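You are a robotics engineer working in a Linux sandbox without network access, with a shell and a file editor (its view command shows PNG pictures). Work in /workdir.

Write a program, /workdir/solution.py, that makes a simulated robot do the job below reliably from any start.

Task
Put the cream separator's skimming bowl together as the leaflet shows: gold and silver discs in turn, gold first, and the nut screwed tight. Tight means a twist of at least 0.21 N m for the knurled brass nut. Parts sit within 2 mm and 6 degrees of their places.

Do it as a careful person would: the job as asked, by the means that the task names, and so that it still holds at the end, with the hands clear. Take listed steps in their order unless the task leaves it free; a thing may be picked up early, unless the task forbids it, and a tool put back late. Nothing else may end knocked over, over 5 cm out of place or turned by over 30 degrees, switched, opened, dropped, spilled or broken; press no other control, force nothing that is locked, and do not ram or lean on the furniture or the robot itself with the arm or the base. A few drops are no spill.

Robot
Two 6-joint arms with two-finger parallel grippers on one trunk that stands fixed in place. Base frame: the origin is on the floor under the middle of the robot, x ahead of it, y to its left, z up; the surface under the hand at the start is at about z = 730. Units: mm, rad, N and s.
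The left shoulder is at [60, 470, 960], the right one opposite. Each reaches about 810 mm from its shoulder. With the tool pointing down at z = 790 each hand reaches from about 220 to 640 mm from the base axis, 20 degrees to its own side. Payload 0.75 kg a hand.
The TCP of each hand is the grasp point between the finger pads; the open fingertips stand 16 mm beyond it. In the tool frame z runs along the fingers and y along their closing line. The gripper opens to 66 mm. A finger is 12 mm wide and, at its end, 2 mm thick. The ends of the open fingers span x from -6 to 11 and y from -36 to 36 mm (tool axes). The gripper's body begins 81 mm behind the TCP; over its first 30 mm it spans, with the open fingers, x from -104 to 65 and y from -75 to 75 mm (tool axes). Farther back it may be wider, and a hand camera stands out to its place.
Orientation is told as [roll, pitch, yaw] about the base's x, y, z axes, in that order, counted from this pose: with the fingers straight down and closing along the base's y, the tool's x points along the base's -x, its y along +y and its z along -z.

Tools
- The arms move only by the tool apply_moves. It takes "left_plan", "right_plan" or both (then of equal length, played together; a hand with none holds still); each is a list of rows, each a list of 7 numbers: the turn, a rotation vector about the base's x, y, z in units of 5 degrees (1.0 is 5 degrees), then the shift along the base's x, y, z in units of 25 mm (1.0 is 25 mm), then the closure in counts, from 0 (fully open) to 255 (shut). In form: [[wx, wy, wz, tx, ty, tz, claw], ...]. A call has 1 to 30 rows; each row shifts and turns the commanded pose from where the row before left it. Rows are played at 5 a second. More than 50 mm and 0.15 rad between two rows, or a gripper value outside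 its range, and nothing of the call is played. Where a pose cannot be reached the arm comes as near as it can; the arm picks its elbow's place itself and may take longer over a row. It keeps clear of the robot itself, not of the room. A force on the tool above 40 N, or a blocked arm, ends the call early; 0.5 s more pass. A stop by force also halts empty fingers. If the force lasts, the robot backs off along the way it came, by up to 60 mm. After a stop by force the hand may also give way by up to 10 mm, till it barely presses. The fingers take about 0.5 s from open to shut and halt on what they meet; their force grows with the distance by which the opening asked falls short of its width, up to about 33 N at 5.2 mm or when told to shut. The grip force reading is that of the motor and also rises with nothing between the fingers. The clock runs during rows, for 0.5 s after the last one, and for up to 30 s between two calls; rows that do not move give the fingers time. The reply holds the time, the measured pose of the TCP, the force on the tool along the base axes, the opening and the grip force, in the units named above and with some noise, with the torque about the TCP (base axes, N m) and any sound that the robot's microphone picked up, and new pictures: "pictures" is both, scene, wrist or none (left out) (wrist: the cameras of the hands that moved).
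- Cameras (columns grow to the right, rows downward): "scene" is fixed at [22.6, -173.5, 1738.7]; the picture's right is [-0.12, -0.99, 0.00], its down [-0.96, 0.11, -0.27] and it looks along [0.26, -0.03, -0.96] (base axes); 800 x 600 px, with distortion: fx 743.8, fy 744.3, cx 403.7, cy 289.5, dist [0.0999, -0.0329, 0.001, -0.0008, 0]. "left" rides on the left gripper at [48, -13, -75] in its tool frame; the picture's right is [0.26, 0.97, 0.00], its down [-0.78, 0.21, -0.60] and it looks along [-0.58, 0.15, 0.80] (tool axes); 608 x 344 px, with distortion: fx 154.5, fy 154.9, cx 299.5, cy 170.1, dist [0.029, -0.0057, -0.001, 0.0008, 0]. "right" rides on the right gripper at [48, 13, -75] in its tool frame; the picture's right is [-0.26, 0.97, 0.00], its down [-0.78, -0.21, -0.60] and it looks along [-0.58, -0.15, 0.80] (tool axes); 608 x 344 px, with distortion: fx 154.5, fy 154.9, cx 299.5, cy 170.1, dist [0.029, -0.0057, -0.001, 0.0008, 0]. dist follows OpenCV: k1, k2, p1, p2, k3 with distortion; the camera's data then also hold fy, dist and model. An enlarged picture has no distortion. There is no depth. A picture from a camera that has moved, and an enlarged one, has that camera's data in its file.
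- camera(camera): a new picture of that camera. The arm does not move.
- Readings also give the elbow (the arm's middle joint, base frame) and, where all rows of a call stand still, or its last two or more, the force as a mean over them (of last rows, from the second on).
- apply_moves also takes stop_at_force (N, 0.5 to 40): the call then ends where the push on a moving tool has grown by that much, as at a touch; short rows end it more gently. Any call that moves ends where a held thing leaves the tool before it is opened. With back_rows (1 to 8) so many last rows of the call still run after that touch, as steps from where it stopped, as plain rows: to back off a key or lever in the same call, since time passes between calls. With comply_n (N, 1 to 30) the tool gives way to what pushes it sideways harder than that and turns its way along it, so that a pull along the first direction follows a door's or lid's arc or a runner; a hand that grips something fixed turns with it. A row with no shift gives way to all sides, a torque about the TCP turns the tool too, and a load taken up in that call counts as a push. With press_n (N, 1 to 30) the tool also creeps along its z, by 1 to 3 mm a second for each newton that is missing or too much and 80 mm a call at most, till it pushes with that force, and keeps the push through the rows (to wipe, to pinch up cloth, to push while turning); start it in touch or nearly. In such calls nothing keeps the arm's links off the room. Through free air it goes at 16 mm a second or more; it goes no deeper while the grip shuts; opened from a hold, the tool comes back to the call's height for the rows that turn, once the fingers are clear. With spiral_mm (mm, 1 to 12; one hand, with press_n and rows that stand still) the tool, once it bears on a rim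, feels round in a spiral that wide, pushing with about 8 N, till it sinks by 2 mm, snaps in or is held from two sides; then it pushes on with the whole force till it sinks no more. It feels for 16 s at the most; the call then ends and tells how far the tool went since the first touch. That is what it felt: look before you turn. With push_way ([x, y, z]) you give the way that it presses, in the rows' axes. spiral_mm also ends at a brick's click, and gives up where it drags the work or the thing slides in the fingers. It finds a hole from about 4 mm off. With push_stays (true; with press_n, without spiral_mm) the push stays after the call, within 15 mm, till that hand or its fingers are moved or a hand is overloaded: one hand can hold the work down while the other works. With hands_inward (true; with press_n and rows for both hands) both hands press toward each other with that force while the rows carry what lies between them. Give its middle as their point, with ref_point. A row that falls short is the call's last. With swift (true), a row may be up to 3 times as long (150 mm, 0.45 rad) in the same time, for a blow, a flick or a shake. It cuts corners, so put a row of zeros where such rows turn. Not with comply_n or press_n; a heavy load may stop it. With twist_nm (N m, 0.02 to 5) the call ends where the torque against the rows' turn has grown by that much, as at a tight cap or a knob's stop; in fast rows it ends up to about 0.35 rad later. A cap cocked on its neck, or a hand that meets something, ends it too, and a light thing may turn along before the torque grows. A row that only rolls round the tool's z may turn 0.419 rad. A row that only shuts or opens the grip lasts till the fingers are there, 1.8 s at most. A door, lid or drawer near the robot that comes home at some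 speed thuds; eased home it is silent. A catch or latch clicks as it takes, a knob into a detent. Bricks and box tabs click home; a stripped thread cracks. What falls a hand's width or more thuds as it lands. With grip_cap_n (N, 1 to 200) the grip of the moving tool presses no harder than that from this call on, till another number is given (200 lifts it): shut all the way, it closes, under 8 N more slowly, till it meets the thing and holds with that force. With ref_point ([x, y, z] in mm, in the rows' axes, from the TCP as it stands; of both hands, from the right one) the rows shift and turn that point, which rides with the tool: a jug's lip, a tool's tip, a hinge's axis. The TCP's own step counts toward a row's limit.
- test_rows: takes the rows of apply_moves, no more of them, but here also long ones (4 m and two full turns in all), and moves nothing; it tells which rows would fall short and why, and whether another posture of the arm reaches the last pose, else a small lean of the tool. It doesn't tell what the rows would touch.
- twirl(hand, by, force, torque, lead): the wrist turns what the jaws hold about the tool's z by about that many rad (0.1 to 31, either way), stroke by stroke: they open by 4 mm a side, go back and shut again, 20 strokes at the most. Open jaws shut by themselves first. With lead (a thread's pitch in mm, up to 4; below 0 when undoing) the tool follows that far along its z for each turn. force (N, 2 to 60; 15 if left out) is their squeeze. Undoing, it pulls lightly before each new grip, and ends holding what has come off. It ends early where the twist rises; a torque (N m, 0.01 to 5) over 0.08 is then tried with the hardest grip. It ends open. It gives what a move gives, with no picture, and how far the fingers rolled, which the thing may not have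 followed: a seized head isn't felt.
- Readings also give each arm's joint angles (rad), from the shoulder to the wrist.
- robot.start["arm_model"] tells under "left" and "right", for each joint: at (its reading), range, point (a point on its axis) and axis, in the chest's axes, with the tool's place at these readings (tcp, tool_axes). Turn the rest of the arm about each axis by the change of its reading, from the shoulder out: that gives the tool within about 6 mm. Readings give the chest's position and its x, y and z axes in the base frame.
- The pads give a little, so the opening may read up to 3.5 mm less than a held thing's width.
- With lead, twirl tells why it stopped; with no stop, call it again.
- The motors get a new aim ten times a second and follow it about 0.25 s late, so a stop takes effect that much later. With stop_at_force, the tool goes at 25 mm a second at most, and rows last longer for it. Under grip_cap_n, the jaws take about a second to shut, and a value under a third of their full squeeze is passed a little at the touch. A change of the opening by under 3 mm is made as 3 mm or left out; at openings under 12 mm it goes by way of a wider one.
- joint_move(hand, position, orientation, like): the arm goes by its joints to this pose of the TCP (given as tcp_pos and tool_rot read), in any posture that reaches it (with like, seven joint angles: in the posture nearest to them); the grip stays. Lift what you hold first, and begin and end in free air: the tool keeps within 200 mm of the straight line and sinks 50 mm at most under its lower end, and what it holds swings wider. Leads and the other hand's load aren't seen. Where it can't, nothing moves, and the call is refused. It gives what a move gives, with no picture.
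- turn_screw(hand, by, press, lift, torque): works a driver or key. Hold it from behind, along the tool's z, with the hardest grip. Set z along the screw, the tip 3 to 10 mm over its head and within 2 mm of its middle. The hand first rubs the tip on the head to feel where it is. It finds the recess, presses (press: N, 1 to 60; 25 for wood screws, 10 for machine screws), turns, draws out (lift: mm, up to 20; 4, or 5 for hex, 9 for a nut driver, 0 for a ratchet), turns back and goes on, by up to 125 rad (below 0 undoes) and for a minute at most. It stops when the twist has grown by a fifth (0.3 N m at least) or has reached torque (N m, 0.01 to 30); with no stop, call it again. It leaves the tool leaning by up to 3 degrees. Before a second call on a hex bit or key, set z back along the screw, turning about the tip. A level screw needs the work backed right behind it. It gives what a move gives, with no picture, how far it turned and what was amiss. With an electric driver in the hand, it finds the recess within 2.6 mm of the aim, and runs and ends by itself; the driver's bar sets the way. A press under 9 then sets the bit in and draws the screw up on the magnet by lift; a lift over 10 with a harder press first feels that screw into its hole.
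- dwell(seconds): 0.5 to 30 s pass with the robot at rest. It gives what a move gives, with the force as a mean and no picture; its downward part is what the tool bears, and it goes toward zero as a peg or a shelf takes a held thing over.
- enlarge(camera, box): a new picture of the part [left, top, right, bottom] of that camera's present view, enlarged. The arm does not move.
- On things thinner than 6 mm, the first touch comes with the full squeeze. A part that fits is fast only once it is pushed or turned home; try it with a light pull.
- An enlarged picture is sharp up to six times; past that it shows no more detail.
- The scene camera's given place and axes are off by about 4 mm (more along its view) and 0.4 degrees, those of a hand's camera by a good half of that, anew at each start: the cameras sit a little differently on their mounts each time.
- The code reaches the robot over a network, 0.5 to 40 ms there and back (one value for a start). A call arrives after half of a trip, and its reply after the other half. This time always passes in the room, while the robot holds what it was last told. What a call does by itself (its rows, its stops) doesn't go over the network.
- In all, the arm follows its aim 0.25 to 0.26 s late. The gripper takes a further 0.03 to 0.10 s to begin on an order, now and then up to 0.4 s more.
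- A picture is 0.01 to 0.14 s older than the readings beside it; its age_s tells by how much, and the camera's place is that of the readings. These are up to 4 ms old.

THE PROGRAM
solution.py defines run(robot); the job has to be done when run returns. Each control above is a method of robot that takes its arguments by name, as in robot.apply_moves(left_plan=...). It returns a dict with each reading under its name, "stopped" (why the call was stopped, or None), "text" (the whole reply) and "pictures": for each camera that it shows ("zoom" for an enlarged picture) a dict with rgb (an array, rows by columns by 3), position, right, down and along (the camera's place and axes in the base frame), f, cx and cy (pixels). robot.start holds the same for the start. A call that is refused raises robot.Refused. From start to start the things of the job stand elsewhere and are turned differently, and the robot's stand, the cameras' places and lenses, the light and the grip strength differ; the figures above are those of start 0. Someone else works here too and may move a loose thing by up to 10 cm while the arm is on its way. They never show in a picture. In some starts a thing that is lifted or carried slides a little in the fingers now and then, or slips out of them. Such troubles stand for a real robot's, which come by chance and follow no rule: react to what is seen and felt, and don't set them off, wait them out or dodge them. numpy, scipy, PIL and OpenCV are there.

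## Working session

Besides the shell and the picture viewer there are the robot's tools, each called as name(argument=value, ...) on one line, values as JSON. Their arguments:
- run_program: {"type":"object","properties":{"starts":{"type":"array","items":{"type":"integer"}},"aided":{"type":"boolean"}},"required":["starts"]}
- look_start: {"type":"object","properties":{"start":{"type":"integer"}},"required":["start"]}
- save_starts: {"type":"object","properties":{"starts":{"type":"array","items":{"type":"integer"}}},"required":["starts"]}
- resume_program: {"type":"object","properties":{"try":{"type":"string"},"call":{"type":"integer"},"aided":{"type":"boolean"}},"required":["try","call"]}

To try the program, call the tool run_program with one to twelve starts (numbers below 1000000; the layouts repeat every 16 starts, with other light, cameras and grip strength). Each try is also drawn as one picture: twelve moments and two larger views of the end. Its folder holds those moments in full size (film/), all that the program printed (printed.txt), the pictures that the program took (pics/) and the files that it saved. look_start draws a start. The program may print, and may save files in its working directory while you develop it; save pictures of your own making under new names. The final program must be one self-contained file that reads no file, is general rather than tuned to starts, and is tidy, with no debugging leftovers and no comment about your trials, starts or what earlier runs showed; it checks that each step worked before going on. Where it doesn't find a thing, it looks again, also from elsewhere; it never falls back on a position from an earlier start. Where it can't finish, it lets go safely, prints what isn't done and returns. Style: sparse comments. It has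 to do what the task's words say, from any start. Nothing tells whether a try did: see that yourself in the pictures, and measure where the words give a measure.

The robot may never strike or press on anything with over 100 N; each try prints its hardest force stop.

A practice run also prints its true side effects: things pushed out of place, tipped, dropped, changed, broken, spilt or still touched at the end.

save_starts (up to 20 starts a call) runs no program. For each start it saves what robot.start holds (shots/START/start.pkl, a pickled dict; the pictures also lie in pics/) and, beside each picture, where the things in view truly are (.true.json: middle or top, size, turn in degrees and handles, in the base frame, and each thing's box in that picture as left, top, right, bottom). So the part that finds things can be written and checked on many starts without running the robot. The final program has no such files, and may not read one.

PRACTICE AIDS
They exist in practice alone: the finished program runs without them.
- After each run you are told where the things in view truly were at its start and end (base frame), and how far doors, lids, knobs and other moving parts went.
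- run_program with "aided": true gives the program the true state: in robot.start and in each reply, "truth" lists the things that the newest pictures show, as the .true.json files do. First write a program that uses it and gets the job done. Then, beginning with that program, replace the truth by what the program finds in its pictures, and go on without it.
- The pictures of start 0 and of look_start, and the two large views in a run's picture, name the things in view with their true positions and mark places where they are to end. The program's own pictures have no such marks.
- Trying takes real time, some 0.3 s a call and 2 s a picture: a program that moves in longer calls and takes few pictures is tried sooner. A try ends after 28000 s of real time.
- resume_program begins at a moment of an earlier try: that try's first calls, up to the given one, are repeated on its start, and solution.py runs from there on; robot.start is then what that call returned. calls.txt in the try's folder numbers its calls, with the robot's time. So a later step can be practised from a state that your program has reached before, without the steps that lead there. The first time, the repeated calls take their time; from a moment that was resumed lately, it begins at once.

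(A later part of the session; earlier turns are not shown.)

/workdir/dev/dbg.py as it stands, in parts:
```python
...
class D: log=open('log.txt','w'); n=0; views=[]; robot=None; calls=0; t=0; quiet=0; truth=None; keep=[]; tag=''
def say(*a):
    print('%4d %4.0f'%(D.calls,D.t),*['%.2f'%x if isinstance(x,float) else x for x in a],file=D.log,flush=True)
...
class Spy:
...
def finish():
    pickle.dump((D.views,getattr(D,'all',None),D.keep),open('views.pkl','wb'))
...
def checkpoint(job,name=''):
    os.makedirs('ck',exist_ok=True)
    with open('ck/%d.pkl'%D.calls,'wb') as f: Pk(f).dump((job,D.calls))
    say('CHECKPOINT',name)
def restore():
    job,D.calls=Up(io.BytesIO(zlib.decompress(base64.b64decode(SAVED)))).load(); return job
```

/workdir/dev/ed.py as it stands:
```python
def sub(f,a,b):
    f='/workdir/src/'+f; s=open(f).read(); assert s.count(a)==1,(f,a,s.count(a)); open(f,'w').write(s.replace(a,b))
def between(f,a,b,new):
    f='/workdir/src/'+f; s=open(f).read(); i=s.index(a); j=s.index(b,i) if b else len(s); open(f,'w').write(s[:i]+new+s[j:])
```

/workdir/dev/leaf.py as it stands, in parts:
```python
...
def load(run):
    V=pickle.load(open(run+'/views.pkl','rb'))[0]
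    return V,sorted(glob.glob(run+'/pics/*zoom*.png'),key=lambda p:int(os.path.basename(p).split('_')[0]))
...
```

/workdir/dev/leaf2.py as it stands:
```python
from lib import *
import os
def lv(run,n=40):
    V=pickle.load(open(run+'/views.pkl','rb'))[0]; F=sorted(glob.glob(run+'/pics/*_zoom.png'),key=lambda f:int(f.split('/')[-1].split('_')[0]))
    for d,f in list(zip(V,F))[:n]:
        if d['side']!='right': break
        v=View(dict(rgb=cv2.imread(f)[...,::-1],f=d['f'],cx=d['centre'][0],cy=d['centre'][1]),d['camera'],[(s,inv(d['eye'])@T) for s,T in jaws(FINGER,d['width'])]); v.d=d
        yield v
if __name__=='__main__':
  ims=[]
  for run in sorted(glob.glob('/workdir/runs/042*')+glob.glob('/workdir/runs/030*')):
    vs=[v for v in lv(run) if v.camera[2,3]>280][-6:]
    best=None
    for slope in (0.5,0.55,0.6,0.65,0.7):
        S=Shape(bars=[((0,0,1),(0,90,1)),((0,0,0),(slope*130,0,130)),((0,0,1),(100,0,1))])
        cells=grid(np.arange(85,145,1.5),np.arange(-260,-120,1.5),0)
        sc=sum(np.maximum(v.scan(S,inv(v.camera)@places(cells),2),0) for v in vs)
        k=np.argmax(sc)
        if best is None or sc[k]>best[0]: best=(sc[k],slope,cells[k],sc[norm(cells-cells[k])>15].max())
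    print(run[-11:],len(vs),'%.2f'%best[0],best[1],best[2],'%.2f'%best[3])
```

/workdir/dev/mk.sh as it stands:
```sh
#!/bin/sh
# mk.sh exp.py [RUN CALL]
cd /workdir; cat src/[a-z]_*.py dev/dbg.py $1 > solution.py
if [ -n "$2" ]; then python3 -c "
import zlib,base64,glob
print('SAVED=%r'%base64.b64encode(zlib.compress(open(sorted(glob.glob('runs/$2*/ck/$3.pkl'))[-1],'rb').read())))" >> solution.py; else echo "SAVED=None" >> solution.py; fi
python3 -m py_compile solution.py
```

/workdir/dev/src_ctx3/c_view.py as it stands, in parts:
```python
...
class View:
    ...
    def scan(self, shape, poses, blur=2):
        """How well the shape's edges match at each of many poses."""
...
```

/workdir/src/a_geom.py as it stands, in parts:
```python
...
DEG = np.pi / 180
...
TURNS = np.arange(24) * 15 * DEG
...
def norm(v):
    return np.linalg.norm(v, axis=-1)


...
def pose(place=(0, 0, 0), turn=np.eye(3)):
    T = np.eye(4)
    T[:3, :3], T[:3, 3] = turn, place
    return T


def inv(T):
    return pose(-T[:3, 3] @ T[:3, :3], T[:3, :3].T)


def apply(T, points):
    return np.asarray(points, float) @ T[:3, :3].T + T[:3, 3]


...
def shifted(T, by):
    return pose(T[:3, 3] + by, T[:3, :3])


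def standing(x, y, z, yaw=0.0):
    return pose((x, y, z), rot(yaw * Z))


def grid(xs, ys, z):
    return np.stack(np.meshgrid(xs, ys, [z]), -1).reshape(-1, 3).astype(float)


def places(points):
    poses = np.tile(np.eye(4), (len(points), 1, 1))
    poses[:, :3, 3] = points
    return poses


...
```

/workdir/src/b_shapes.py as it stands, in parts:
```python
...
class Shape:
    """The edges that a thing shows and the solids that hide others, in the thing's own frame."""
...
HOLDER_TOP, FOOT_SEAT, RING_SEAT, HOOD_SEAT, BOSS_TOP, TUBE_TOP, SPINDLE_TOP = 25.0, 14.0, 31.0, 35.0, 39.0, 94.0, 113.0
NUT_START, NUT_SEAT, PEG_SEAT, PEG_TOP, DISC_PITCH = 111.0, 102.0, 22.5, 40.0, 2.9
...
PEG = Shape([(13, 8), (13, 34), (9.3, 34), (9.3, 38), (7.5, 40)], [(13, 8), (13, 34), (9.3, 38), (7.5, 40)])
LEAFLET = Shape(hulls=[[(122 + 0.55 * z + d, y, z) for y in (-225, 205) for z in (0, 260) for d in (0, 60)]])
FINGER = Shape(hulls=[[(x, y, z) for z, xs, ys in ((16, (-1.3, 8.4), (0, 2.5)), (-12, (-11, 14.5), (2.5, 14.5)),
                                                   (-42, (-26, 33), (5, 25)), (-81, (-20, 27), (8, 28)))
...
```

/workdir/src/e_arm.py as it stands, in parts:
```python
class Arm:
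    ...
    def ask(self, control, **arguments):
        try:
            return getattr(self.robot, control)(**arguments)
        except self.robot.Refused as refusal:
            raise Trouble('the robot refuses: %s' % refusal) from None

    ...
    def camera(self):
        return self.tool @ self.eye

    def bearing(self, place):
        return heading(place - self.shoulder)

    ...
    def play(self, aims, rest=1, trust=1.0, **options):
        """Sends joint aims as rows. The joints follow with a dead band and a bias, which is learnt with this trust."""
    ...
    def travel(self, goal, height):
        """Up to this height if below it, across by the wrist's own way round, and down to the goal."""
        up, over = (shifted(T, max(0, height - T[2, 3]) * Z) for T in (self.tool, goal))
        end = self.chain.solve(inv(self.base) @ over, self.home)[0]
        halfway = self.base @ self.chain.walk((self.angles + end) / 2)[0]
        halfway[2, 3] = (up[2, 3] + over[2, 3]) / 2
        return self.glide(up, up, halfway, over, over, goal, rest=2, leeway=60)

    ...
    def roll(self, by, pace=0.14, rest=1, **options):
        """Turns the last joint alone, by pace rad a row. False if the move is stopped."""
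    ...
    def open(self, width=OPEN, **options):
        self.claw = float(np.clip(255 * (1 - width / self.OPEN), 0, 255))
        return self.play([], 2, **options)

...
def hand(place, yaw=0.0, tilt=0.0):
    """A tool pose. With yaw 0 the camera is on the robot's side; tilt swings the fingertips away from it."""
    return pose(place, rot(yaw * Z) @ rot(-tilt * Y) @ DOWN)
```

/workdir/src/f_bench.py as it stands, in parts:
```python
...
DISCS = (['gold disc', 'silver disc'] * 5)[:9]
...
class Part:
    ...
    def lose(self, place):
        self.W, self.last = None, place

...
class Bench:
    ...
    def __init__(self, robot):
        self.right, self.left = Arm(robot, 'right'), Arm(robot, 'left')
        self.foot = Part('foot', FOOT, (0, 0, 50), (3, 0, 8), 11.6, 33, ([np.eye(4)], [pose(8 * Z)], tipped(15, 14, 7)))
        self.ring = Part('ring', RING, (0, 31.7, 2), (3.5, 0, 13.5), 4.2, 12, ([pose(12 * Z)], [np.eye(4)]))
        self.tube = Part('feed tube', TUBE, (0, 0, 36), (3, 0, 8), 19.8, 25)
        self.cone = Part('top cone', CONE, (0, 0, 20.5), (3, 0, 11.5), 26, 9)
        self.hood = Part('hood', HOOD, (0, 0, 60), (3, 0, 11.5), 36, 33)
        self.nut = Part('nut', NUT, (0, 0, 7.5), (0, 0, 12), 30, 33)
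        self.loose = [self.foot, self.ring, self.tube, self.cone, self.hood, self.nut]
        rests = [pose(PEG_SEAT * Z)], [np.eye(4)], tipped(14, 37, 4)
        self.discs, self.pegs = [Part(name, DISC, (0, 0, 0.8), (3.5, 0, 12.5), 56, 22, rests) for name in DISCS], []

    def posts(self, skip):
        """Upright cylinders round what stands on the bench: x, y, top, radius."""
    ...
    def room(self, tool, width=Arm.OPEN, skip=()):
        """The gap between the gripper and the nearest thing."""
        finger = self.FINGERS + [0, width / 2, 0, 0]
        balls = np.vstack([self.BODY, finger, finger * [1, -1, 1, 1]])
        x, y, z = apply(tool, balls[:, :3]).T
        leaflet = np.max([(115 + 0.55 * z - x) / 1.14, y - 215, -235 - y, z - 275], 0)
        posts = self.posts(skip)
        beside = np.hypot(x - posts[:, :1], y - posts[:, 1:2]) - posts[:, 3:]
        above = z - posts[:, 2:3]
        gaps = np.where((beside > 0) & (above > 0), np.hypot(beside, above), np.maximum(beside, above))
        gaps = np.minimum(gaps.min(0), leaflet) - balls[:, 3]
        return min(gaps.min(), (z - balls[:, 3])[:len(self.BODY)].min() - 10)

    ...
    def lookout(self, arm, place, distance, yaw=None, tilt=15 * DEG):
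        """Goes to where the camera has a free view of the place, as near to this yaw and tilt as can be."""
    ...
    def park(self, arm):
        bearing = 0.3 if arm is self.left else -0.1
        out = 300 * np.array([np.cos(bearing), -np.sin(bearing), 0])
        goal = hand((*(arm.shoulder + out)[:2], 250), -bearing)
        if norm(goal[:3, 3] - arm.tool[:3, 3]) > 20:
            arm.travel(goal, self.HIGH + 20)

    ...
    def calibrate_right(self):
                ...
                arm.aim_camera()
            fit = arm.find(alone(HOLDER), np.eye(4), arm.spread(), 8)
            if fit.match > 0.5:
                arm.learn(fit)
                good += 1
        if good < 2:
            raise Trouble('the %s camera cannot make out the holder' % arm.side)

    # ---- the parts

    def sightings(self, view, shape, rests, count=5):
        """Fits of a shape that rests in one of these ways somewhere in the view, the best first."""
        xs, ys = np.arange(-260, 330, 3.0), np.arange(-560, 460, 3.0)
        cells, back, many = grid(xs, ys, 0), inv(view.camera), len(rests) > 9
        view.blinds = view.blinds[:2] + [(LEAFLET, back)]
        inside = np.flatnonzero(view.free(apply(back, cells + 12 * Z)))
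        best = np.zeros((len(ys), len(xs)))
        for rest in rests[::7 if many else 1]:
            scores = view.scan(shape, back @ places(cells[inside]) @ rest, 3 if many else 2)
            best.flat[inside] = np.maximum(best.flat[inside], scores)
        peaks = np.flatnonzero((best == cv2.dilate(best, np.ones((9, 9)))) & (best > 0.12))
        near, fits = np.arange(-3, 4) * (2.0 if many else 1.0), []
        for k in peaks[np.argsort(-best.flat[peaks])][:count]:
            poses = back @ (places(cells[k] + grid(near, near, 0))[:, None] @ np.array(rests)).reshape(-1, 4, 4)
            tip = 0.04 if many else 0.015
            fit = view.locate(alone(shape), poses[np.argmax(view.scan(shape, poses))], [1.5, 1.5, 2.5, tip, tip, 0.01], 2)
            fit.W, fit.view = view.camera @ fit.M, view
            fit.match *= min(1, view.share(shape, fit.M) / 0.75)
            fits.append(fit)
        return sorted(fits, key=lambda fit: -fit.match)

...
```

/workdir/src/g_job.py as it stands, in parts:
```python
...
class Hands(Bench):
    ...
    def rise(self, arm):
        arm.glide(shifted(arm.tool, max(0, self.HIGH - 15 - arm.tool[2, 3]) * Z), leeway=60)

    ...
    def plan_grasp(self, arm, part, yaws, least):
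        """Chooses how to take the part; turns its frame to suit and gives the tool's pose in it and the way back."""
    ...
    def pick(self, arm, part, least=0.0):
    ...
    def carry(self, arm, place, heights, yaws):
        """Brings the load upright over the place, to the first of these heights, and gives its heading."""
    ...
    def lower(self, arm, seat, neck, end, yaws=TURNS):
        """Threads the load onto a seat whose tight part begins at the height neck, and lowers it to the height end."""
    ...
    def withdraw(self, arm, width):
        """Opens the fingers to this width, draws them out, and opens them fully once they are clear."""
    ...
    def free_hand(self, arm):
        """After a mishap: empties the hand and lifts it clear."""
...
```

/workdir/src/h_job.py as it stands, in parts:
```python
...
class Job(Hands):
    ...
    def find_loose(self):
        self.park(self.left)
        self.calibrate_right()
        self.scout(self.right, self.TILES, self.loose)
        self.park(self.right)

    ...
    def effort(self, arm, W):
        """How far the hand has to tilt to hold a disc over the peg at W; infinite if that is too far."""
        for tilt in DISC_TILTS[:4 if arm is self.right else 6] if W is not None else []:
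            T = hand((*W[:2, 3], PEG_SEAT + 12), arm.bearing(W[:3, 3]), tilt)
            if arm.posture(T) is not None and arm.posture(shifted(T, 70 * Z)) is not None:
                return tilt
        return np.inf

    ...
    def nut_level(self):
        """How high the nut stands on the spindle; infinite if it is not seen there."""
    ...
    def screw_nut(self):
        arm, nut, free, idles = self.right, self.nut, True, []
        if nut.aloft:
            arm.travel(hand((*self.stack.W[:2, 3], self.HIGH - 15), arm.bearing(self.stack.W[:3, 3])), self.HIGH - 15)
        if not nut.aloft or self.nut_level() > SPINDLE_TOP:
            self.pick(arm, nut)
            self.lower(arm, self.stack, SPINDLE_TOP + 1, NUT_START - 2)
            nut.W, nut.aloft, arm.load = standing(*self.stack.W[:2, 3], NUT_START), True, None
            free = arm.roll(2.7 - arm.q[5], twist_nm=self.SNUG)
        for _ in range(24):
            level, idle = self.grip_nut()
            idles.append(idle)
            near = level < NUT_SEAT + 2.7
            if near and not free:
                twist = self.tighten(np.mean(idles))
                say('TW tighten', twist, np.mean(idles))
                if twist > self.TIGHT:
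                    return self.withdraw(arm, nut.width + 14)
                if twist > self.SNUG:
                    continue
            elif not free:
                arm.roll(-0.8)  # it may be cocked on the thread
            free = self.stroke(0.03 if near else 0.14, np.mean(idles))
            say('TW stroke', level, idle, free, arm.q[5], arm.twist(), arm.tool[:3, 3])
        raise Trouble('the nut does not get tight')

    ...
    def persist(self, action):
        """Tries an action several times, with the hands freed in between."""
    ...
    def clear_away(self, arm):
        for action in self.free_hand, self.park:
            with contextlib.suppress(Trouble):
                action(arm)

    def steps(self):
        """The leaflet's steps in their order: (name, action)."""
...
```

```bash
cd /workdir; for r in 025_start10 025_start9 028_start10 030_start31 042_start35; do echo == $r; grep -v "  v[0-9]" runs/$r/log.txt | grep -B3 -A4 "STOP.*left the tool" | grep -v "TEXT\|^--" | sed 's/the held thing left the tool.*//; s/lean //; s/yaw //; s/  */ /g; s/\[ /[/g' | cut -c1-150; done; echo; grep -h "moved in the fingers" runs/0{25,28,30,42}*/log.txt | wc -l
```

```text
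== 025_start10
 115 210 AT feed tube [-0.6 0.5 -0.1]
 116 211 GRIP feed tube 19.20 23.50
 119 214 HELD [2.7 0.2 43.2] [-0.6 -0.5] -180 [-5. -1.4 21.6]
 120 215 STOP apply_moves stopped in row 4 (right hand): 
 120 215 NOTE Slipped the feed tube slips out of the fingers [59.3 -272.8 115.9] [-0.5 0.6] -30
 129 226 SCOUT right 1 feed [59 -271 1 0] 0.84;
 137 236 AT feed tube [0.2 -0.4 0.1]
== 025_start9
 59 138 AT foot [-0.2 0.3 0.6]
 60 139 GRIP foot 10.80 33.00
 63 142 HELD [2.8 -0.5 58.1] [0.4 -0.4] -180 [-2.8 -1.3 25.2]
 64 144 STOP apply_moves stopped in row 7 (right hand): 
 64 144 NOTE Slipped the foot slips out of the fingers [43.6 -101. 175.3] [-0.1 -0.1] 31
 77 168 SCOUT right 3 foot [-85 -138 4 27] 0.75;
 85 185 AT foot [0.1 -0.4 -0.8]
== 028_start10
 122 234 AT feed tube [-0.7 -0.2 -2.5]
 123 236 GRIP feed tube 19.20 24.20
 126 239 HELD [1. -0.1 41.7] [-0.1 -0.8] 179 [0.3 -0.1 27.4]
 127 240 STOP apply_moves stopped in row 4 (right hand): 
 127 240 NOTE Slipped the feed tube slips out of the fingers [65. -270.2 127.2] [0. -0.2] -30
 132 246 SCOUT right 1 feed [66 -265 1 0] 0.84;
 140 257 AT feed tube [-0.2 0.2 -0.3]
== 030_start31
 108 210 STEP feed tube
 116 222 AT feed tube [-0.7 -0.1 0.1]
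 117 224 GRIP feed tube 19.10 22.10
 119 228 STOP apply_moves stopped in row 5 (right hand): 
 119 228 NOTE Slipped the feed tube slips out of the fingers [-135.9 -298. 30.3] [0.1 -0.4] -15
 126 236 SCOUT right 1 feed [-137 -297 -1 0] 0.83;
 134 246 AT feed tube [-0.5 -0.3 -0.5]
 500 705 AT nut [1. -0.4 0.8]
 501 707 GRIP nut 28.40 22.00
 504 709 HELD [-0.1 -0.2 19.2] [-0.1 0.3] 180 [-0.9 -0.5 29.6]
 505 711 STOP apply_moves stopped in row 7 (right hand): 
 505 711 NOTE Slipped the nut slips out of the fingers [-34.7 -262.7 149.6] [-0.1 -0.1] 4
 516 729 SCOUT right 4 nut [-35 -291 0 0] 0.78;
 524 739 AT nut [-1.1 0.3 -1. ]
== 042_start35
 404 640 AT silver disc [0.1 -0.1 -0.3]
 405 642 GRIP silver disc 53.60 18.10
 408 645 HELD [4.1 -0.2 13.2] [0.7 0.9] 180 [-2.7 -3.9 21.5]
 409 649 STOP apply_moves stopped in row 14 (right hand): 
 409 649 NOTE Trouble the silver disc slips out of the fingers [1.5 3.2 154.8] [0.2 -0.3] 45
 413 652 SEATED silver disc 56.40 0.81 [0.3 -0.1 55. ] [0.2 -0.6] -0
 415 655 SEATED silver disc 56.40 0.78 [0.5 0.2 54.7] [0.5 -0.6] -0

5
```

```bash
cd /workdir; cat > /tmp/e2.py <<'EOF'
import sys; sys.path.insert(0,'dev')
from ed import *
sub('b_shapes.py', "LEAFLET = Shape(hulls=[[(122 + 0.55 * z + d, y, z) for y in (-225, 205) for z in (0, 260) for d in (0, 60)]])\n",
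 "LEAFLET = Shape(hulls=[[(0.53 * z + d, y, z) for y in (0, 430) for z in (0, 260) for d in (0, 60)]])\n"
 "LEAFLET_CORNER = Shape(bars=[((0, 0, 1), end) for end in ((0, 90, 1), (69, 0, 130), (100, 0, 1))])\n")
sub('f_bench.py', "rests) for name in DISCS], []\n", "rests) for name in DISCS], []\n        self.corner = np.array([105, -270, 0.0])  # the leaflet's near right one; it is given a wide berth until seen\n")
sub('f_bench.py', "np.max([(115 + 0.55 * z - x) / 1.14, y - 215, -235 - y, z - 275], 0)", "np.max([(self.corner[0] + 0.53 * z - x) / 1.13, self.corner[1] - y, z - 270], 0) - 4")
sub('f_bench.py', "[(LEAFLET, back)]", "[(LEAFLET, back @ pose(self.corner))]")
sub('f_bench.py', "    # ---- the parts\n", '''    # ---- the parts

    def find_leaflet(self):
        arm, cells = self.right, grid(np.arange(70, 170, 1.5), np.arange(-330, -90, 1.5), 0)
        for yaw in 15, 35, 0:
            self.lookout(arm, np.array([140, -210, 15.0]), 330, yaw * DEG, 20 * DEG)
            view = arm.view(grid([70, 220], [-330, -60], 0), 0)
            scores = view.scan(LEAFLET_CORNER, inv(view.camera) @ places(cells))
            say('LEAFLET', cells[np.argmax(scores)], scores.max(), scores[norm(cells - cells[np.argmax(scores)]) > 15].max())
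            if scores.max() > 0.6:
                self.corner = cells[np.argmax(scores)]
                return
''')
sub('h_job.py', "        self.calibrate_right()\n", "        self.calibrate_right()\n        self.find_leaflet()\n")
EOF
python3 /tmp/e2.py; cat > dev/leaf3.py <<'EOF'
from leaf2 import *
for run in sorted(glob.glob('/workdir/runs/042*')+glob.glob('/workdir/runs/030*')):
    o=[]
    for v in [v for v in lv(run) if v.camera[2,3]>280][-6:]:
        cells=grid(np.arange(70,170,1.5),np.arange(-330,-90,1.5),0)
        sc=v.scan(LEAFLET_CORNER,inv(v.camera)@places(cells)); k=np.argmax(sc)
        if sc[k]>0.4: o.append('%s %.2f/%.2f'%(cells[k][:2].round(),sc[k],sc[norm(cells-cells[k])>15].max()))
    print(run[-11:],*o)
EOF
cd dev; python3 leaf3.py
```

```text
030_start16 [ 130. -118.] 0.57/0.54 [ 130. -189.] 0.86/0.47
030_start17 [ 128. -147.] 0.49/0.48 [ 133. -222.] 0.72/0.38
030_start18 [ 134. -189.] 0.52/0.51 [ 122. -260.] 0.82/0.58
030_start24 [ 118. -186.] 0.55/0.49 [ 112. -258.] 0.83/0.50
030_start25 [ 114. -201.] 0.53/0.53
030_start27 [ 132. -237.] 0.79/0.50 [ 139. -164.] 0.43/0.42 [ 136. -236.] 0.74/0.54
030_start28 [ 112. -204.] 0.50/0.46
030_start29 [ 109. -204.] 0.53/0.52 [ 110. -204.] 0.81/0.54
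030_start30 [ 128. -153.] 0.51/0.51 [ 127. -230.] 0.77/0.54
030_start31 [127. -93.] 0.60/0.52 [ 120. -166.] 0.71/0.48
042_start32 [ 126. -189.] 0.77/0.36 [ 126. -192.] 0.48/0.38
042_start35 [ 110. -142.] 0.60/0.37 [ 114. -141.] 0.67/0.50
042_start36 [ 121. -198.] 0.46/0.41 [ 122. -200.] 0.73/0.45
042_start37 [ 115. -224.] 0.54/0.52 [ 112. -224.] 0.77/0.51
042_start38 [ 112. -154.] 0.60/0.35 [ 108. -153.] 0.71/0.51
042_start39 [136. -98.] 0.52/0.49 [ 128. -171.] 0.75/0.45
042_start42 [ 112. -210.] 0.54/0.53
042_start46 [ 127. -153.] 0.55/0.54 [ 126. -228.] 0.85/0.51
```

```bash
cd /workdir; cat > /tmp/e3.py <<'EOF'
import sys; sys.path.insert(0,'dev')
from ed import *
sub('f_bench.py', "scores.max() > 0.6:", "scores.max() > 0.63:")
between('h_job.py', "        if nut.aloft:\n            arm.travel(hand(", "        for _ in range(24):", '''        above = hand((*self.stack.W[:2, 3], self.HIGH - 15), arm.bearing(self.stack.W[:3, 3]))
        if nut.aloft:
            arm.travel(above, self.HIGH - 15)
        if not nut.aloft or self.nut_level() > SPINDLE_TOP:
            self.pick(arm, nut)
            self.lower(arm, self.stack, SPINDLE_TOP + 1, NUT_START - 2)
            nut.W, nut.aloft, arm.load = standing(*self.stack.W[:2, 3], NUT_START), True, None
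            if arm.tool[2, 2] < -0.995:
                free = arm.roll(2.7 - arm.q[5], twist_nm=self.SNUG)
            else:  # a tilted hand cannot turn it
                self.withdraw(arm, nut.width + 14)
                arm.travel(above, self.HIGH - 15)
''')
EOF
python3 /tmp/e3.py; cat > dev/plan.py <<'EOF'
from lib import *
import io,os
def say(*a): pass
class Up(pickle.Unpickler):
    def find_class(s,m,n): return globals()[n] if n in globals() and not m.startswith(('numpy','scipy','builtins')) else super().find_class(m,n)
    def persistent_load(s,k): return {'robot':None,'none':None,'rgb':np.zeros((344,608,3),'u1')}[k] if k in('robot','none','rgb') else globals()[k]
def ck(run,n=0):
    F=sorted(glob.glob('/workdir/runs/'+run+'/ck/*.pkl'),key=lambda f:int(os.path.basename(f)[:-4])); return Up(open(F[n],'rb')).load()[0]
C={'030_start16':(126,-190),'030_start17':(130,-223),'030_start18':(122,-260),'030_start24':(112,-258),'030_start25':(114,-260),'030_start27':(132,-237),'030_start28':(112,-204),'030_start29':(110,-204),'030_start30':(127,-230),'030_start31':(120,-166),'042_start35':(111,-142),'042_start36':(122,-199),'042_start37':(113,-224),'042_start38':(110,-153),'042_start39':(126,-171),'042_start42':(112,-210)}
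if __name__=='__main__':
  for run,c in C.items():
    b=ck(run,2); b.corner=np.array([*c,0.]); a=b.right; o=[]
    for p in b.loose:
        try:
            G,back=b.plan_grasp(a,p,TURNS,0); T=p.W@G
            gap=min(b.room(X,16 if p is b.ring else 66,[p]) for X in (T,T@back,shifted(T,70*Z)))
            o.append('%s(%4.0f,%4.0f) t%2.0f g%2.0f'%(p.name[-4:],*p.W[:2,3],np.arccos(-T[2,2])/DEG,min(gap,99)))
        except NoWay: o.append(p.name+' NOWAY %s'%p.W[:2,3])
        p.W=None
    print(run[-2:],*o)
EOF
cd dev; python3 plan.py
```

```text
16 foot(-166, -43) t 1 g95 ring( -46,-119) t14 g60 tube( 171,-294) t 0 g14 cone(-129,-226) t 0 g71 hood(  11,-381) t 0 g78 nut( -63,-339) t 0 g66
17 foot(  59, -60) t27 g16 ring( -84,-171) t14 g63 tube(  77,-311) t 0 g34 cone(-111,-285) t 0 g32 hood( -23,-298) t 0 g79 nut( -59,-408) t 0 g66
18 foot(-129,  13) t 0 g53 ring( -65,-162) t15 g39 tube( -60,-301) t 0 g43 cone(-157,-143) t 0 g78 hood(  60,-284) t 1 g17 nut(-160,-378) t 0 g66
24 foot(-120,  47) t 1 g48 ring( -87,-147) t14 g63 tube(-121,-367) t 0 g46 cone( -84,-268) t 0 g32 hood(  29,-277) t 0 g25 nut(  81,-385) t 0 g39
25 foot(  49,-121) t 0 g17 ring( -72,-180) t15 g49 tube(  66,-268) t 0 g21 cone( -95, -49) t 0 g49 hood(-111,-374) t 0 g99 nut(-156,-196) t 0 g66
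27 foot( -66,  11) t 0 g18 ring(-115,-114) t15 g64 tube(-127,-276) t 0 g48 cone(  -3,-249) t 0 g49 hood( 190,-360) t 1 g34 nut(-145,-368) t 0 g66
28 foot(  51, -67) t 9 g24 ring( -40,-138) t15 g26 tube(-102,-252) t 0 g15 cone( -81, -38) t 1 g32 hood( -72,-343) t 0 g78 nut(-153,-354) t 0 g65
29 foot( -74,-256) t 0 g73 ring( -73,-154) t15 g55 tube(  55,-258) t 0 g16 cone( -83, -19) t 0 g20 hood(  64,-346) t 0 g71 nut(-155,-331) t 0 g65
30 foot(  39,-113) t 0 g28 ring( -70,-129) t15 g52 tube(  71,  21) t 0 g11 cone(-159,-143) t 0 g22 hood(-129,-247) t 0 g99 nut(  73,-305) t 0 g21
31 foot(-160,-134) t 0 g75 ring( -50,-133) t15 g55 tube(-137,-299) t 0 g67 cone(-147, -12) t 1 g52 hood(  38,-274) t 0 g55 nut( -51,-297) t 0 g66
35 foot(   1,-267) t 1 g67 ring( -43,-108) t15 g26 tube( 157,-329) t 0 g78 cone( -86,   3) t 0 g21 hood(-161,-143) t 0 g99 nut(  67,-400) t 0 g66
36 foot(  40, -86) t28 g20 ring( -69,-129) t15 g52 tube(  45,-304) t 1 g50 cone(-134,  -7) t 1 g48 hood(-134,-287) t 1 g82 nut(-132,-408) t 0 g66
37 foot(-123,  10) t 0 g54 ring( -64,-164) t15 g48 tube( 137,-333) t 0 g22 cone(-175,-123) t 0 g79 hood(-139,-307) t 1 g60 nut(-117,-391) t 0 g66
38 foot( -82, -16) t 0 g30 ring( -97,-153) t15 g63 tube( -46,-346) t 0 g44 cone(  -7,-246) t 0 g38 hood( 181,-335) t 0 g92 nut( -80,-262) t 0 g67
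39 foot(  49,-260) t 1 g37 ring(-117, -96) t14 g43 tube(-152,  63) t 1 g51 cone(-122,-226) t 0 g33 hood(-101,-346) t 0 g99 nut( 180,-258) t10 g15
42 foot(  48,-106) t 0 g15 ring( -95,-126) t15 g62 tube(  66,-268) t 0 g29 cone(-110,  44) t 0 g31 hood( -20,-343) t 0 g79 nut(-143,-251) t 0 g66
```

```bash
cd /workdir; ls runs/042_start39/ck | sort -n | tail -2; cat > dev/x10.py <<'EOF'


def run(robot):
    robot=Spy(robot)
    try:
        b=restore(); b.corner=np.array([105,-270,0.]); b.find_leaflet(); b.park(b.right)
        b.persist(b.screw_nut); b.clear_away(b.right)
    except Exception: traceback.print_exc()
    finish()
EOF
cat dev/x7.py; c=$(ls runs/042_start39/ck | sort -n | tail -1 | cut -d. -f1); dev/mk.sh dev/x10.py 042_start39 $c
```

```text
551.pkl
580.pkl


def run(robot):
    robot=Spy(robot); rng=np.random.default_rng(int(abs(robot.start['right_tcp_pos'][0]*10+robot.start['left_tcp_pos'][1]*100)))
    try:
        b=Job(robot)
        for n,a in b.steps()[:3]: b.persist(a)
        a=b.right
        near=[d for d in b.discs if b.effort(a,d.W)<np.inf][:3]
        for part in [b.hood,b.nut,b.cone,b.tube,b.ring,b.foot]+near:
            try:
                b.pick(a,part); h=rng.uniform(15,100); W0=part.origin
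                a.glide(shifted(a.tool,h*Z),leeway=60); a.open(min(66,a.width+5)); z=(a.tool@a.held)[2,3]-W0[2,3]
                a.open(0) if 0 else None; a.play([],6); a.claw=255
                try: a.play([],4)
                except Slipped: pass
                b.free_hand(a); p=part.last; ok='lost'
                try:
                    b.scout(a,[p]+b.TILES[:5],[part]) if part.shape is not DISC else b.scout(a,[p,p+[40,0,0],p-[40,0,0]],[part])
                    base=apply(inv(a.base),p); key={'foot':'foot','ring':'ring','top cone':'top cone','feed tube':'tube','hood':'hood','nut':'nut'}.get(part.name,part.name[:4])
                    T=[t for t in D.truth if key in t['name'] and 'rest' not in t['name'] and ('disc' not in t['name'] or 1)]
                    T=[t for t in T if part.shape is not DISC or norm(np.array(t['centre'][:2])-base[:2])<60 or t['tilt'] or abs(t['centre'][2]-760)>2]
                    info=[(np.round(np.array(t['centre'])-[*base[:2],730]).astype(int).tolist(),t['tilt']) for t in T]
                    if part.W is not None:
                        ok='found '+fmt(part.W); b.pick(a,part); ok+=' picked'; b.put_back(a); ok+=' back'
                except Trouble as e: ok+=' TROUBLE %s'%e; b.free_hand(a)
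                say('DROP',part.name,'h%.0f'%z,info,ok)
            except Trouble as e: say('DROP',part.name,'TROUBLE',e); b.free_hand(a)
        b.clear_away(a)
    except Exception: traceback.print_exc()
    finish()
```

resume_program(try="042_start39", call=580)

```text
start 39: the program ran to its end; ended at 1198 s after 184 calls; force stops 0; side effects: none; picture: runs/043_start39/film.png
truly, at the start (base frame, mm): bowl foot with spindle middle [453.0, -421.0, 779.0], turned 76.0 degrees; red sealing ring middle [288.0, -257.0, 744.0], turned -82.0 degrees; feed tube middle [254.0, -97.0, 757.0], turned 171.0 degrees; gold cone disc middle [347.0, 84.0, 760.0], turned -86.0 degrees; silver cone disc middle [266.0, -8.0, 760.0], turned -86.0 degrees; gold cone disc middle [255.0, 166.0, 760.0], turned -86.0 degrees; silver cone disc middle [434.0, 90.0, 760.0], turned -86.0 degrees; gold cone disc middle [353.0, -3.0, 760.0], turned -86.0 degrees; silver cone disc middle [342.0, 171.0, 760.0], turned -86.0 degrees; gold cone disc middle [440.0, 3.0, 760.0], turned -86.0 degrees; silver cone disc middle [261.0, 79.0, 760.0], turned -86.0 degrees; gold cone disc middle [429.0, 177.0, 760.0], turned -86.0 degrees; white top cone middle [283.0, -387.0, 743.0], turned -124.0 degrees; bowl hood middle [303.0, -504.0, 763.0], turned -161.0 degrees; knurled brass nut middle [584.0, -417.0, 737.0], turned 54.0 degrees; pegged draining board middle [347.0, 84.0, 750.0], turned -86.0 degrees
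truly, at the end (base frame, mm): bowl foot with spindle middle [405.0, -160.0, 793.0], turned 88.0 degrees; red sealing ring middle [405.0, -160.0, 763.0], turned -140.0 degrees; feed tube middle [405.0, -160.0, 796.0], turned 154.0 degrees; gold cone disc middle [404.0, -159.0, 785.0], turned -104.0 degrees; silver cone disc middle [405.0, -159.0, 788.0], turned -104.0 degrees; gold cone disc middle [405.0, -159.0, 796.0], turned -103.0 degrees; silver cone disc middle [405.0, -160.0, 799.0], turned -135.0 degrees; gold cone disc middle [405.0, -159.0, 779.0], turned -104.0 degrees; silver cone disc middle [405.0, -160.0, 793.0], turned -121.0 degrees; gold cone disc middle [405.0, -159.0, 790.0], turned -91.0 degrees; silver cone disc middle [405.0, -159.0, 782.0], turned -119.0 degrees; gold cone disc middle [405.0, -159.0, 802.0], turned -105.0 degrees; bowl hood middle [405.0, -159.0, 798.0], turned -104.0 degrees; knurled brass nut middle [405.0, -160.0, 839.0], turned 131.0 degrees; short end board middle [405.0, 395.0, 769.0], turned -90.0 degrees; short end board middle [405.0, 335.0, 769.0], turned -90.0 degrees
```

```bash
cd /workdir; grep -v "  v[0-9]\|TEXT\|astray" runs/043*/log.txt | sed 's/lean //; s/yaw //; s/  */ /g; s/\[ /[/g' | cut -c1-120 | grep -v "TW level" | head -40
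```

```text
 582 841 LEAFLET [124. -172.5 0. ] 0.79 0.47
 591 855 AT nut [0. -1. 1.3]
 592 856 GRIP nut 28.80 31.40
 595 859 HELD [-1.3 -0.2 20.5] [-0.1 -10.1] 180 [-2.7 0.1 24.1]
 596 860 STOP apply_moves stopped in row 4 (right hand): the held thing left the tool; the commanded pose is now the mea
 596 860 NOTE Trouble the nut slips out of the fingers [176.8 -257.5 113.2] [0. 0.3] -30
 603 869 SCOUT right 1 nut [177 -256 0 0] 0.93;
 611 880 AT nut [0.3 -0.1 0.1]
 612 881 GRIP nut 29.10 30.90
 615 884 HELD [-1.2 -0.1 18.7] [-0.1 -10.4] -180 [-0.3 0.9 25.4]
 624 896 HOVER nut [-0. -0.5 117.3] [-0.3 0.3] 45 [-0.4 0.1] True
 625 898 INSIDE 2.10 nut [0. 0. 111.1] [-0.1 0.3] 45 [0.6, -2.3, 4.1]
 625 898 END 2.10 nut [0. 0. 111.1] [-0.1 0.3] 45 [0.6, -2.3, 4.1]
 642 925 TW stroke 110.96 0.01 True 2.00 0.01 [-0.8 -1. 127.2]
 652 945 TW stroke 110.23 -0.00 True 2.00 0.00 [0.3 -1.5 129.3]
 661 964 TW stroke 109.40 0.00 True 2.00 0.01 [0.1 -0.8 127. ]
 670 984 TW stroke 107.99 -0.01 True 1.99 0.07 [0. -1. 125.7]
 681 1005 TW stroke 107.13 0.04 True 2.00 0.03 [0.3 -1.4 124.4]
 688 1022 TW stroke 106.18 -0.02 True 2.00 0.01 [-0.2 -0.9 123.9]
 696 1041 TW stroke 105.16 -0.01 True 2.00 0.05 [0.1 -1.1 123.6]
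 707 1082 TW stroke 104.26 -0.02 True 2.01 0.02 [-0.5 -0.8 123.1]
 722 1126 TW stroke 103.42 0.00 True 2.01 0.08 [0.1 0.3 122.3]
 731 1151 TW stroke 102.35 -0.01 False -0.28 0.11 [-0.5 -0.6 121.1]
 737 1159 TIGHTEN 0.11 lag 0.027 q -1.998 [-0.6 -0.7 121.6]
 738 1161 TIGHTEN 0.06 lag 0.030 q -1.986 [-0.7 -0.6 121.6]
 739 1162 TIGHTEN 0.09 lag 0.034 q -1.975 [-0.6 -0.6 121.6]
 740 1163 TIGHTEN 0.10 lag 0.031 q -1.957 [-0.6 -0.6 121.6]
 741 1164 TIGHTEN 0.09 lag 0.034 q -1.946 [-0.6 -0.6 121.6]
 742 1166 TIGHTEN 0.10 lag 0.031 q -1.927 [-0.6 -0.6 121.6]
 743 1167 TIGHTEN 0.11 lag 0.030 q -1.912 [-0.6 -0.6 121.6]
 744 1168 TIGHTEN 0.17 lag 0.034 q -1.901 [-0.6 -0.6 121.6]
 745 1170 TIGHTEN 0.13 lag 0.036 q -1.887 [-0.6 -0.6 121.6]
 746 1171 TIGHTEN 0.20 lag 0.037 q -1.873 [-0.6 -0.6 121.6]
 747 1172 TIGHTEN 0.20 lag 0.044 q -1.865 [-0.6 -0.6 121.6]
 748 1174 TIGHTEN 0.21 lag 0.040 q -1.846 [-0.6 -0.5 121.6]
 749 1175 TIGHTEN 0.16 lag 0.040 q -1.832 [-0.6 -0.5 121.6]
 750 1176 TIGHTEN 0.22 lag 0.040 q -1.817 [-0.6 -0.5 121.6]
 751 1178 TIGHTEN 0.24 lag 0.046 q -1.808 [-0.5 -0.5 121.6]
 752 1179 TIGHTEN 0.26 lag 0.052 q -1.798 [-0.5 -0.5 121.6]
 753 1180 TIGHTEN 0.28 lag 0.047 q -1.778 [-0.4 -0.5 121.6]
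```

```bash
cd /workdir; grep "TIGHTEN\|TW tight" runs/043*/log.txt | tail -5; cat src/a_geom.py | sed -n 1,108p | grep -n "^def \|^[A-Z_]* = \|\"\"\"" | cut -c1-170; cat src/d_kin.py
```

```text
 755 1183 TIGHTEN 0.27 lag 0.051 q -1.752 [ -0.3  -0.6 121.6]
 756 1184 TIGHTEN 0.30 lag 0.049 q -1.735 [ -0.3  -0.6 121.6]
 757 1186 TIGHTEN 0.27 lag 0.050 q -1.721 [  0.   -0.7 121.8]
 758 1187 TIGHTEN 0.33 lag 0.053 q -1.709 [  0.   -0.7 121.8]
 758 1187 TW tighten 0.30 -0.00
1:"""Assembles the skimming bowl: foot, ring, feed tube, nine discs, top cone, hood and nut.
5:"""
14:TABLE = 730.0
15:DEG = np.pi / 180
17:TURNS = np.arange(24) * 15 * DEG
18:DOWN = np.diag([-1.0, 1.0, -1.0])
22:    """A step that did not work."""
26:    """A pose that is out of reach or too close to other things."""
30:    """A move that the robot has ended early."""
35:def rot(vector):
39:def rotvec(matrix):
43:def norm(v):
47:def unit(v):
51:def pose(place=(0, 0, 0), turn=np.eye(3)):
57:def inv(T):
61:def apply(T, points):
65:def step(x):
69:def unstep(T):
73:def shifted(T, by):
77:def standing(x, y, z, yaw=0.0):
81:def grid(xs, ys, z):
85:def places(points):
91:def swing(a, b):
92:    """The smallest rotation vector that turns direction a into b."""
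97:def lean(T):
101:def heading(v):
105:def wrap(angle, period=2 * np.pi):
# ---------------------------------------------------------------- arms

class Chain:
    """An arm's six joints, from the model that the robot gives at the start."""
    MASSES = np.array([0.8, 0.8, 0.35, 0.4, 0.7])

    def __init__(self, start, side):
        model, used = start['arm_model'][side], [0, 1, 3, 4, 5, 6]
        chest = pose(start['chest position'], np.array(start['chest axes']).T)
        self.used, self.at = used, np.array(model['at'])[used]
        self.range = np.array(model['range'])[used]
        self.points = apply(chest, np.array(model['point'])[used])
        self.axes = unit(np.array(model['axis'])[used]) @ chest[:3, :3].T
        self.tool = chest @ pose(model['tcp'], rot(rotvec(np.array(model['tool_axes']).T)))
        self.shoulder = self.points[1]
        bends = np.linspace(*self.range[2], 300)
        stretches = np.array([self.stretch(np.r_[self.at[:2], bend, self.at[3:]]) for bend in bends])
        straight = bends[np.argmax(stretches)]
        bends = bends[(stretches < 0.992) & ((bends - straight) * (self.at[2] - straight) > 0)]
        self.range[2] = bends[[0, -1]]

    def walk(self, q):
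        """The tool's pose and the joints' points and axes at these angles."""
        T, points, axes = np.eye(4), [], []
        for point, axis, angle in zip(self.points, self.axes, q - self.at):
            points.append(apply(T, point))
            axes.append(T[:3, :3] @ axis)
            R = rot(axis * angle)
            T = T @ pose(point - R @ point, R)
        return T @ self.tool, np.array(points), np.array(axes)

    def jacobian(self, q):
        T, points, axes = self.walk(q)
        return T, np.c_[np.cross(axes, T[:3, 3] - points), axes].T

    def stretch(self, q):
        """How straight the elbow is; 1 is straight."""
        shoulder, elbow, _, wrist = self.walk(q)[1][1:5]
        return norm(wrist - shoulder) / (norm(elbow - shoulder) + norm(wrist - elbow))

    def loads(self, q):
        """The torque of the links' weight on each joint, N m."""
        T, p, axes = self.walk(q)
        middles = np.array([0.35 * p[1] + 0.65 * p[2], 0.65 * p[2] + 0.35 * p[4], 0.15 * p[2] + 0.85 * p[4],
                            0.55 * p[4] + 0.45 * p[5], apply(T, (-10, 0, -100))])
        return np.array([np.cross(middles[max(j - 1, 0):] - p[j], -Z) @ axes[j] @ self.MASSES[max(j - 1, 0):]
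                         for j in range(6)]) * 9.81e-3

    def solve(self, goal, q, limited=True):
        """Joint angles for a pose, starting from q, and by how much they miss it (mm)."""
        low, high = self.range.T if limited else (-np.inf, np.inf)
        q, lever = np.clip(q, low, high), np.array([1, 1, 1, 200, 200, 200])
        for _ in range(40):
            T, J = self.jacobian(q)
            miss = np.r_[goal[:3, 3] - T[:3, 3], rotvec(goal[:3, :3] @ T[:3, :3].T)] * lever
            J = J * lever[:, None]
            for _ in range(2):
                change = np.linalg.solve(J.T @ J + 20 * np.eye(6), J.T @ miss)
                J[:, (q <= low) & (change < 0) | (q >= high) & (change > 0)] = 0
            if norm(miss) < 0.02 or norm(change) < 1e-5:
                break
            q = np.clip(q + change / max(1, np.abs(change).max() / 0.3), low, high)
        return q, norm(miss)
```

```bash
cd /workdir; cat > dev/x11.py <<'EOF'


def run(robot):
    robot=Spy(robot); rng=np.random.default_rng(int(abs(robot.start['right_tcp_pos'][0]*10+robot.start['left_tcp_pos'][1]*100)))
    try:
        b=Job(robot)
        for n,act in b.steps()[:6]: b.persist(act)
        for disc in sorted(b.discs,key=lambda d:b.effort(b.right,d.W)):
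            a=b.right if b.effort(b.right,disc.W)<np.inf else b.left
            try:
                b.park(b.left if a is b.right else b.right)
                b.pick(a,disc); k=int(rng.integers(2,13)); ask=a.ask
                def cut(control,**kw):
                    rows=kw[a.side+'_plan']
                    for r in rows[min(k,len(rows)-3):]: r[6]=255*(1-62/66)
                    kw[a.side+'_plan']=rows[:k+3]; a.ask=ask; del a.ask
                    return ask(control,**kw)
                a.ask=cut
                try: b.carry(a,np.zeros(2) if a is b.right else disc.origin[:2,3]*[1,0.5],(148,60) if a is b.right else (80,30),TURNS)
                except Trouble as e: pass
                a.aim=a.q+a.bias; p=(a.tool@a.held)[:3,3]; a.load=None; disc.lose(p); a.open(); a.play([],8); b.rise(a)
                say('DROP',a.side,k,disc.name,disc.origin[:3,3],p)
            except Trouble as e: say('DROP',disc.name,'TROUBLE',e); b.free_hand(a)
        b.park(b.left); b.park(b.right); checkpoint(b)
        out=robot.camera(camera='scene')
        for t in D.truth:
            if 'disc' in t['name']: say('TRUTH',t['name'][:4],apply(b.right.base,t['centre']),t.get('tilt'))
        b.lookout(b.right,np.array([-20,60,15.]),380,0.6,25*DEG); b.right.view(grid([-170,130],[-100,300],0),0)
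    except Exception: traceback.print_exc()
    finish()
EOF
dev/mk.sh dev/x11.py
```

```text
(no output)
```

run_program(starts=[3,5,13], aided=true)

```text
start 3: the program ran to its end; ended at 465 s after 260 calls; force stops 0; side effects: none; picture: runs/044_start3/film.png
truly, at the start (base frame, mm): bowl foot with spindle middle [404.0, -425.0, 779.0], turned -156.0 degrees; red sealing ring middle [362.0, -268.0, 744.0], turned -114.0 degrees; feed tube middle [558.0, -488.0, 757.0], turned -34.0 degrees; gold cone disc middle [354.0, 83.0, 760.0], turned -88.0 degrees; silver cone disc middle [271.0, -8.0, 760.0], turned -88.0 degrees; gold cone disc middle [264.0, 166.0, 760.0], turned -88.0 degrees; silver cone disc middle [441.0, 87.0, 760.0], turned -88.0 degrees; gold cone disc middle [358.0, -4.0, 760.0], turned -88.0 degrees; silver cone disc middle [351.0, 170.0, 760.0], turned -88.0 degrees; gold cone disc middle [445.0, 0.0, 760.0], turned -88.0 degrees; silver cone disc middle [268.0, 79.0, 760.0], turned -88.0 degrees; gold cone disc middle [438.0, 173.0, 760.0], turned -88.0 degrees; white top cone middle [320.0, -156.0, 743.0], turned 132.0 degrees; bowl hood middle [244.0, -302.0, 763.0], turned -99.0 degrees; knurled brass nut middle [469.0, -558.0, 737.0], turned -174.0 degrees; pegged draining board middle [354.0, 83.0, 750.0], turned -88.0 degrees
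truly, at the end (base frame, mm): bowl foot with spindle middle [405.0, -160.0, 793.0], turned -90.0 degrees; red sealing ring middle [405.0, -160.0, 763.0], turned -134.0 degrees; feed tube middle [406.0, -159.0, 796.0], turned 10.0 degrees; gold cone disc middle [377.0, -95.0, 737.0], turned -168.0 degrees; silver cone disc middle [333.0, -62.0, 737.0], turned -34.0 degrees; gold cone disc middle [268.0, -6.0, 761.0], turned -88.0 degrees; silver cone disc middle [438.0, 88.0, 762.0], turned -93.0 degrees; gold cone disc middle [417.0, -70.0, 737.0], turned -129.0 degrees; silver cone disc middle [349.0, 4.0, 761.0], turned -105.0 degrees; gold cone disc middle [444.0, -1.0, 760.0], turned -88.0 degrees; silver cone disc middle [267.0, 79.0, 760.0], turned -88.0 degrees; gold cone disc middle [437.0, 173.0, 760.0], turned -88.0 degrees; white top cone middle [320.0, -156.0, 743.0], turned 132.0 degrees; bowl hood middle [244.0, -302.0, 763.0], turned -99.0 degrees; knurled brass nut middle [469.0, -558.0, 737.0], turned -174.0 degrees; short end board middle [405.0, 395.0, 769.0], turned -90.0 degrees

start 5: the program ran to its end; ended at 498 s after 311 calls; force stops 0; side effects: none; picture: runs/044_start5/film.png
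truly, at the start (base frame, mm): bowl foot with spindle middle [333.0, -201.0, 779.0], turned 132.0 degrees; red sealing ring middle [391.0, -375.0, 744.0], turned -95.0 degrees; feed tube middle [593.0, -541.0, 757.0], turned -2.0 degrees; gold cone disc middle [428.0, 13.0, 760.0], turned -92.0 degrees; silver cone disc middle [338.0, -71.0, 760.0], turned -92.0 degrees; gold cone disc middle [345.0, 103.0, 760.0], turned -92.0 degrees; silver cone disc middle [515.0, 10.0, 760.0], turned -92.0 degrees; gold cone disc middle [425.0, -74.0, 760.0], turned -92.0 degrees; silver cone disc middle [432.0, 100.0, 760.0], turned -92.0 degrees; gold cone disc middle [512.0, -77.0, 760.0], turned -92.0 degrees; silver cone disc middle [342.0, 16.0, 760.0], turned -92.0 degrees; gold cone disc middle [519.0, 97.0, 760.0], turned -92.0 degrees; white top cone middle [281.0, -335.0, 743.0], turned -120.0 degrees; bowl hood middle [318.0, -516.0, 763.0], turned 164.0 degrees; knurled brass nut middle [341.0, -600.0, 737.0], turned -99.0 degrees; square socket rest middle [505.0, -345.0, 740.0], turned -90.0 degrees
truly, at the end (base frame, mm): bowl foot with spindle middle [455.0, -210.0, 793.0], turned 90.0 degrees; red sealing ring middle [455.0, -210.0, 763.0], turned -122.0 degrees; feed tube middle [456.0, -210.0, 796.0], turned 44.0 degrees; gold cone disc middle [425.0, 13.0, 761.0], turned -109.0 degrees; silver cone disc middle [338.0, -71.0, 760.0], turned -92.0 degrees; gold cone disc middle [342.0, 102.0, 760.0], turned -92.0 degrees; silver cone disc middle [523.0, -55.0, 763.0], turned -93.0 degrees; gold cone disc middle [444.0, -121.0, 751.0], turned -98.0 degrees; silver cone disc middle [429.0, 100.0, 760.0], turned -89.0 degrees; gold cone disc middle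 [512.0, -80.0, 762.0], turned -86.0 degrees; silver cone disc middle [437.0, -137.0, 740.0], turned -137.0 degrees; gold cone disc middle [516.0, 97.0, 760.0], turned -92.0 degrees; white top cone middle [281.0, -335.0, 743.0], turned -120.0 degrees; bowl hood middle [318.0, -516.0, 763.0], turned 164.0 degrees; knurled brass nut middle [341.0, -600.0, 737.0], turned -99.0 degrees; short end board middle [455.0, 345.0, 769.0], turned -90.0 degrees

start 13: the program ran to its end; ended at 408 s after 254 calls; force stops 0; side effects: none; picture: runs/044_start13/film.png
truly, at the start (base frame, mm): bowl foot with spindle middle [331.0, -415.0, 779.0], turned 92.0 degrees; red sealing ring middle [332.0, -313.0, 744.0], turned -80.0 degrees; feed tube middle [461.0, -420.0, 757.0], turned 10.0 degrees; gold cone disc middle [361.0, 25.0, 760.0], turned -98.0 degrees; silver cone disc middle [263.0, -50.0, 760.0], turned -98.0 degrees; gold cone disc middle [287.0, 122.0, 760.0], turned -98.0 degrees; silver cone disc middle [448.0, 13.0, 760.0], turned -98.0 degrees; gold cone disc middle [350.0, -62.0, 760.0], turned -98.0 degrees; silver cone disc middle [373.0, 111.0, 760.0], turned -98.0 degrees; gold cone disc middle [436.0, -73.0, 760.0], turned -98.0 degrees; silver cone disc middle [275.0, 36.0, 760.0], turned -98.0 degrees; gold cone disc middle [459.0, 99.0, 760.0], turned -98.0 degrees; white top cone middle [322.0, -178.0, 743.0], turned -84.0 degrees; bowl hood middle [467.0, -506.0, 763.0], turned -175.0 degrees; knurled brass nut middle [250.0, -491.0, 737.0], turned -3.0 degrees; pegged draining board middle [361.0, 25.0, 750.0], turned -98.0 degrees
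truly, at the end (base frame, mm): bowl foot with spindle middle [405.0, -160.0, 793.0], turned 90.0 degrees; red sealing ring middle [405.0, -159.0, 763.0], turned -120.0 degrees; feed tube middle [405.0, -159.0, 796.0], turned 86.0 degrees; gold cone disc middle [353.0, -52.0, 761.0], turned 0.0 degrees; silver cone disc middle [265.0, -50.0, 761.0], turned -92.0 degrees; gold cone disc middle [286.0, 121.0, 760.0], turned -98.0 degrees; silver cone disc middle [453.0, 16.0, 761.0], turned -89.0 degrees; gold cone disc middle [350.0, -64.0, 760.0], turned -98.0 degrees; silver cone disc middle [416.0, 5.0, 763.0], turned -92.0 degrees; gold cone disc middle [439.0, -75.0, 762.0], turned -88.0 degrees; silver cone disc middle [324.0, -12.0, 747.0], turned -106.0 degrees; gold cone disc middle [459.0, 98.0, 760.0], turned -98.0 degrees; white top cone middle [322.0, -178.0, 743.0], turned -84.0 degrees; bowl hood middle [467.0, -506.0, 763.0], turned -175.0 degrees; knurled brass nut middle [250.0, -491.0, 737.0], turned -3.0 degrees; short end board middle [405.0, 395.0, 769.0], turned -90.0 degrees
```

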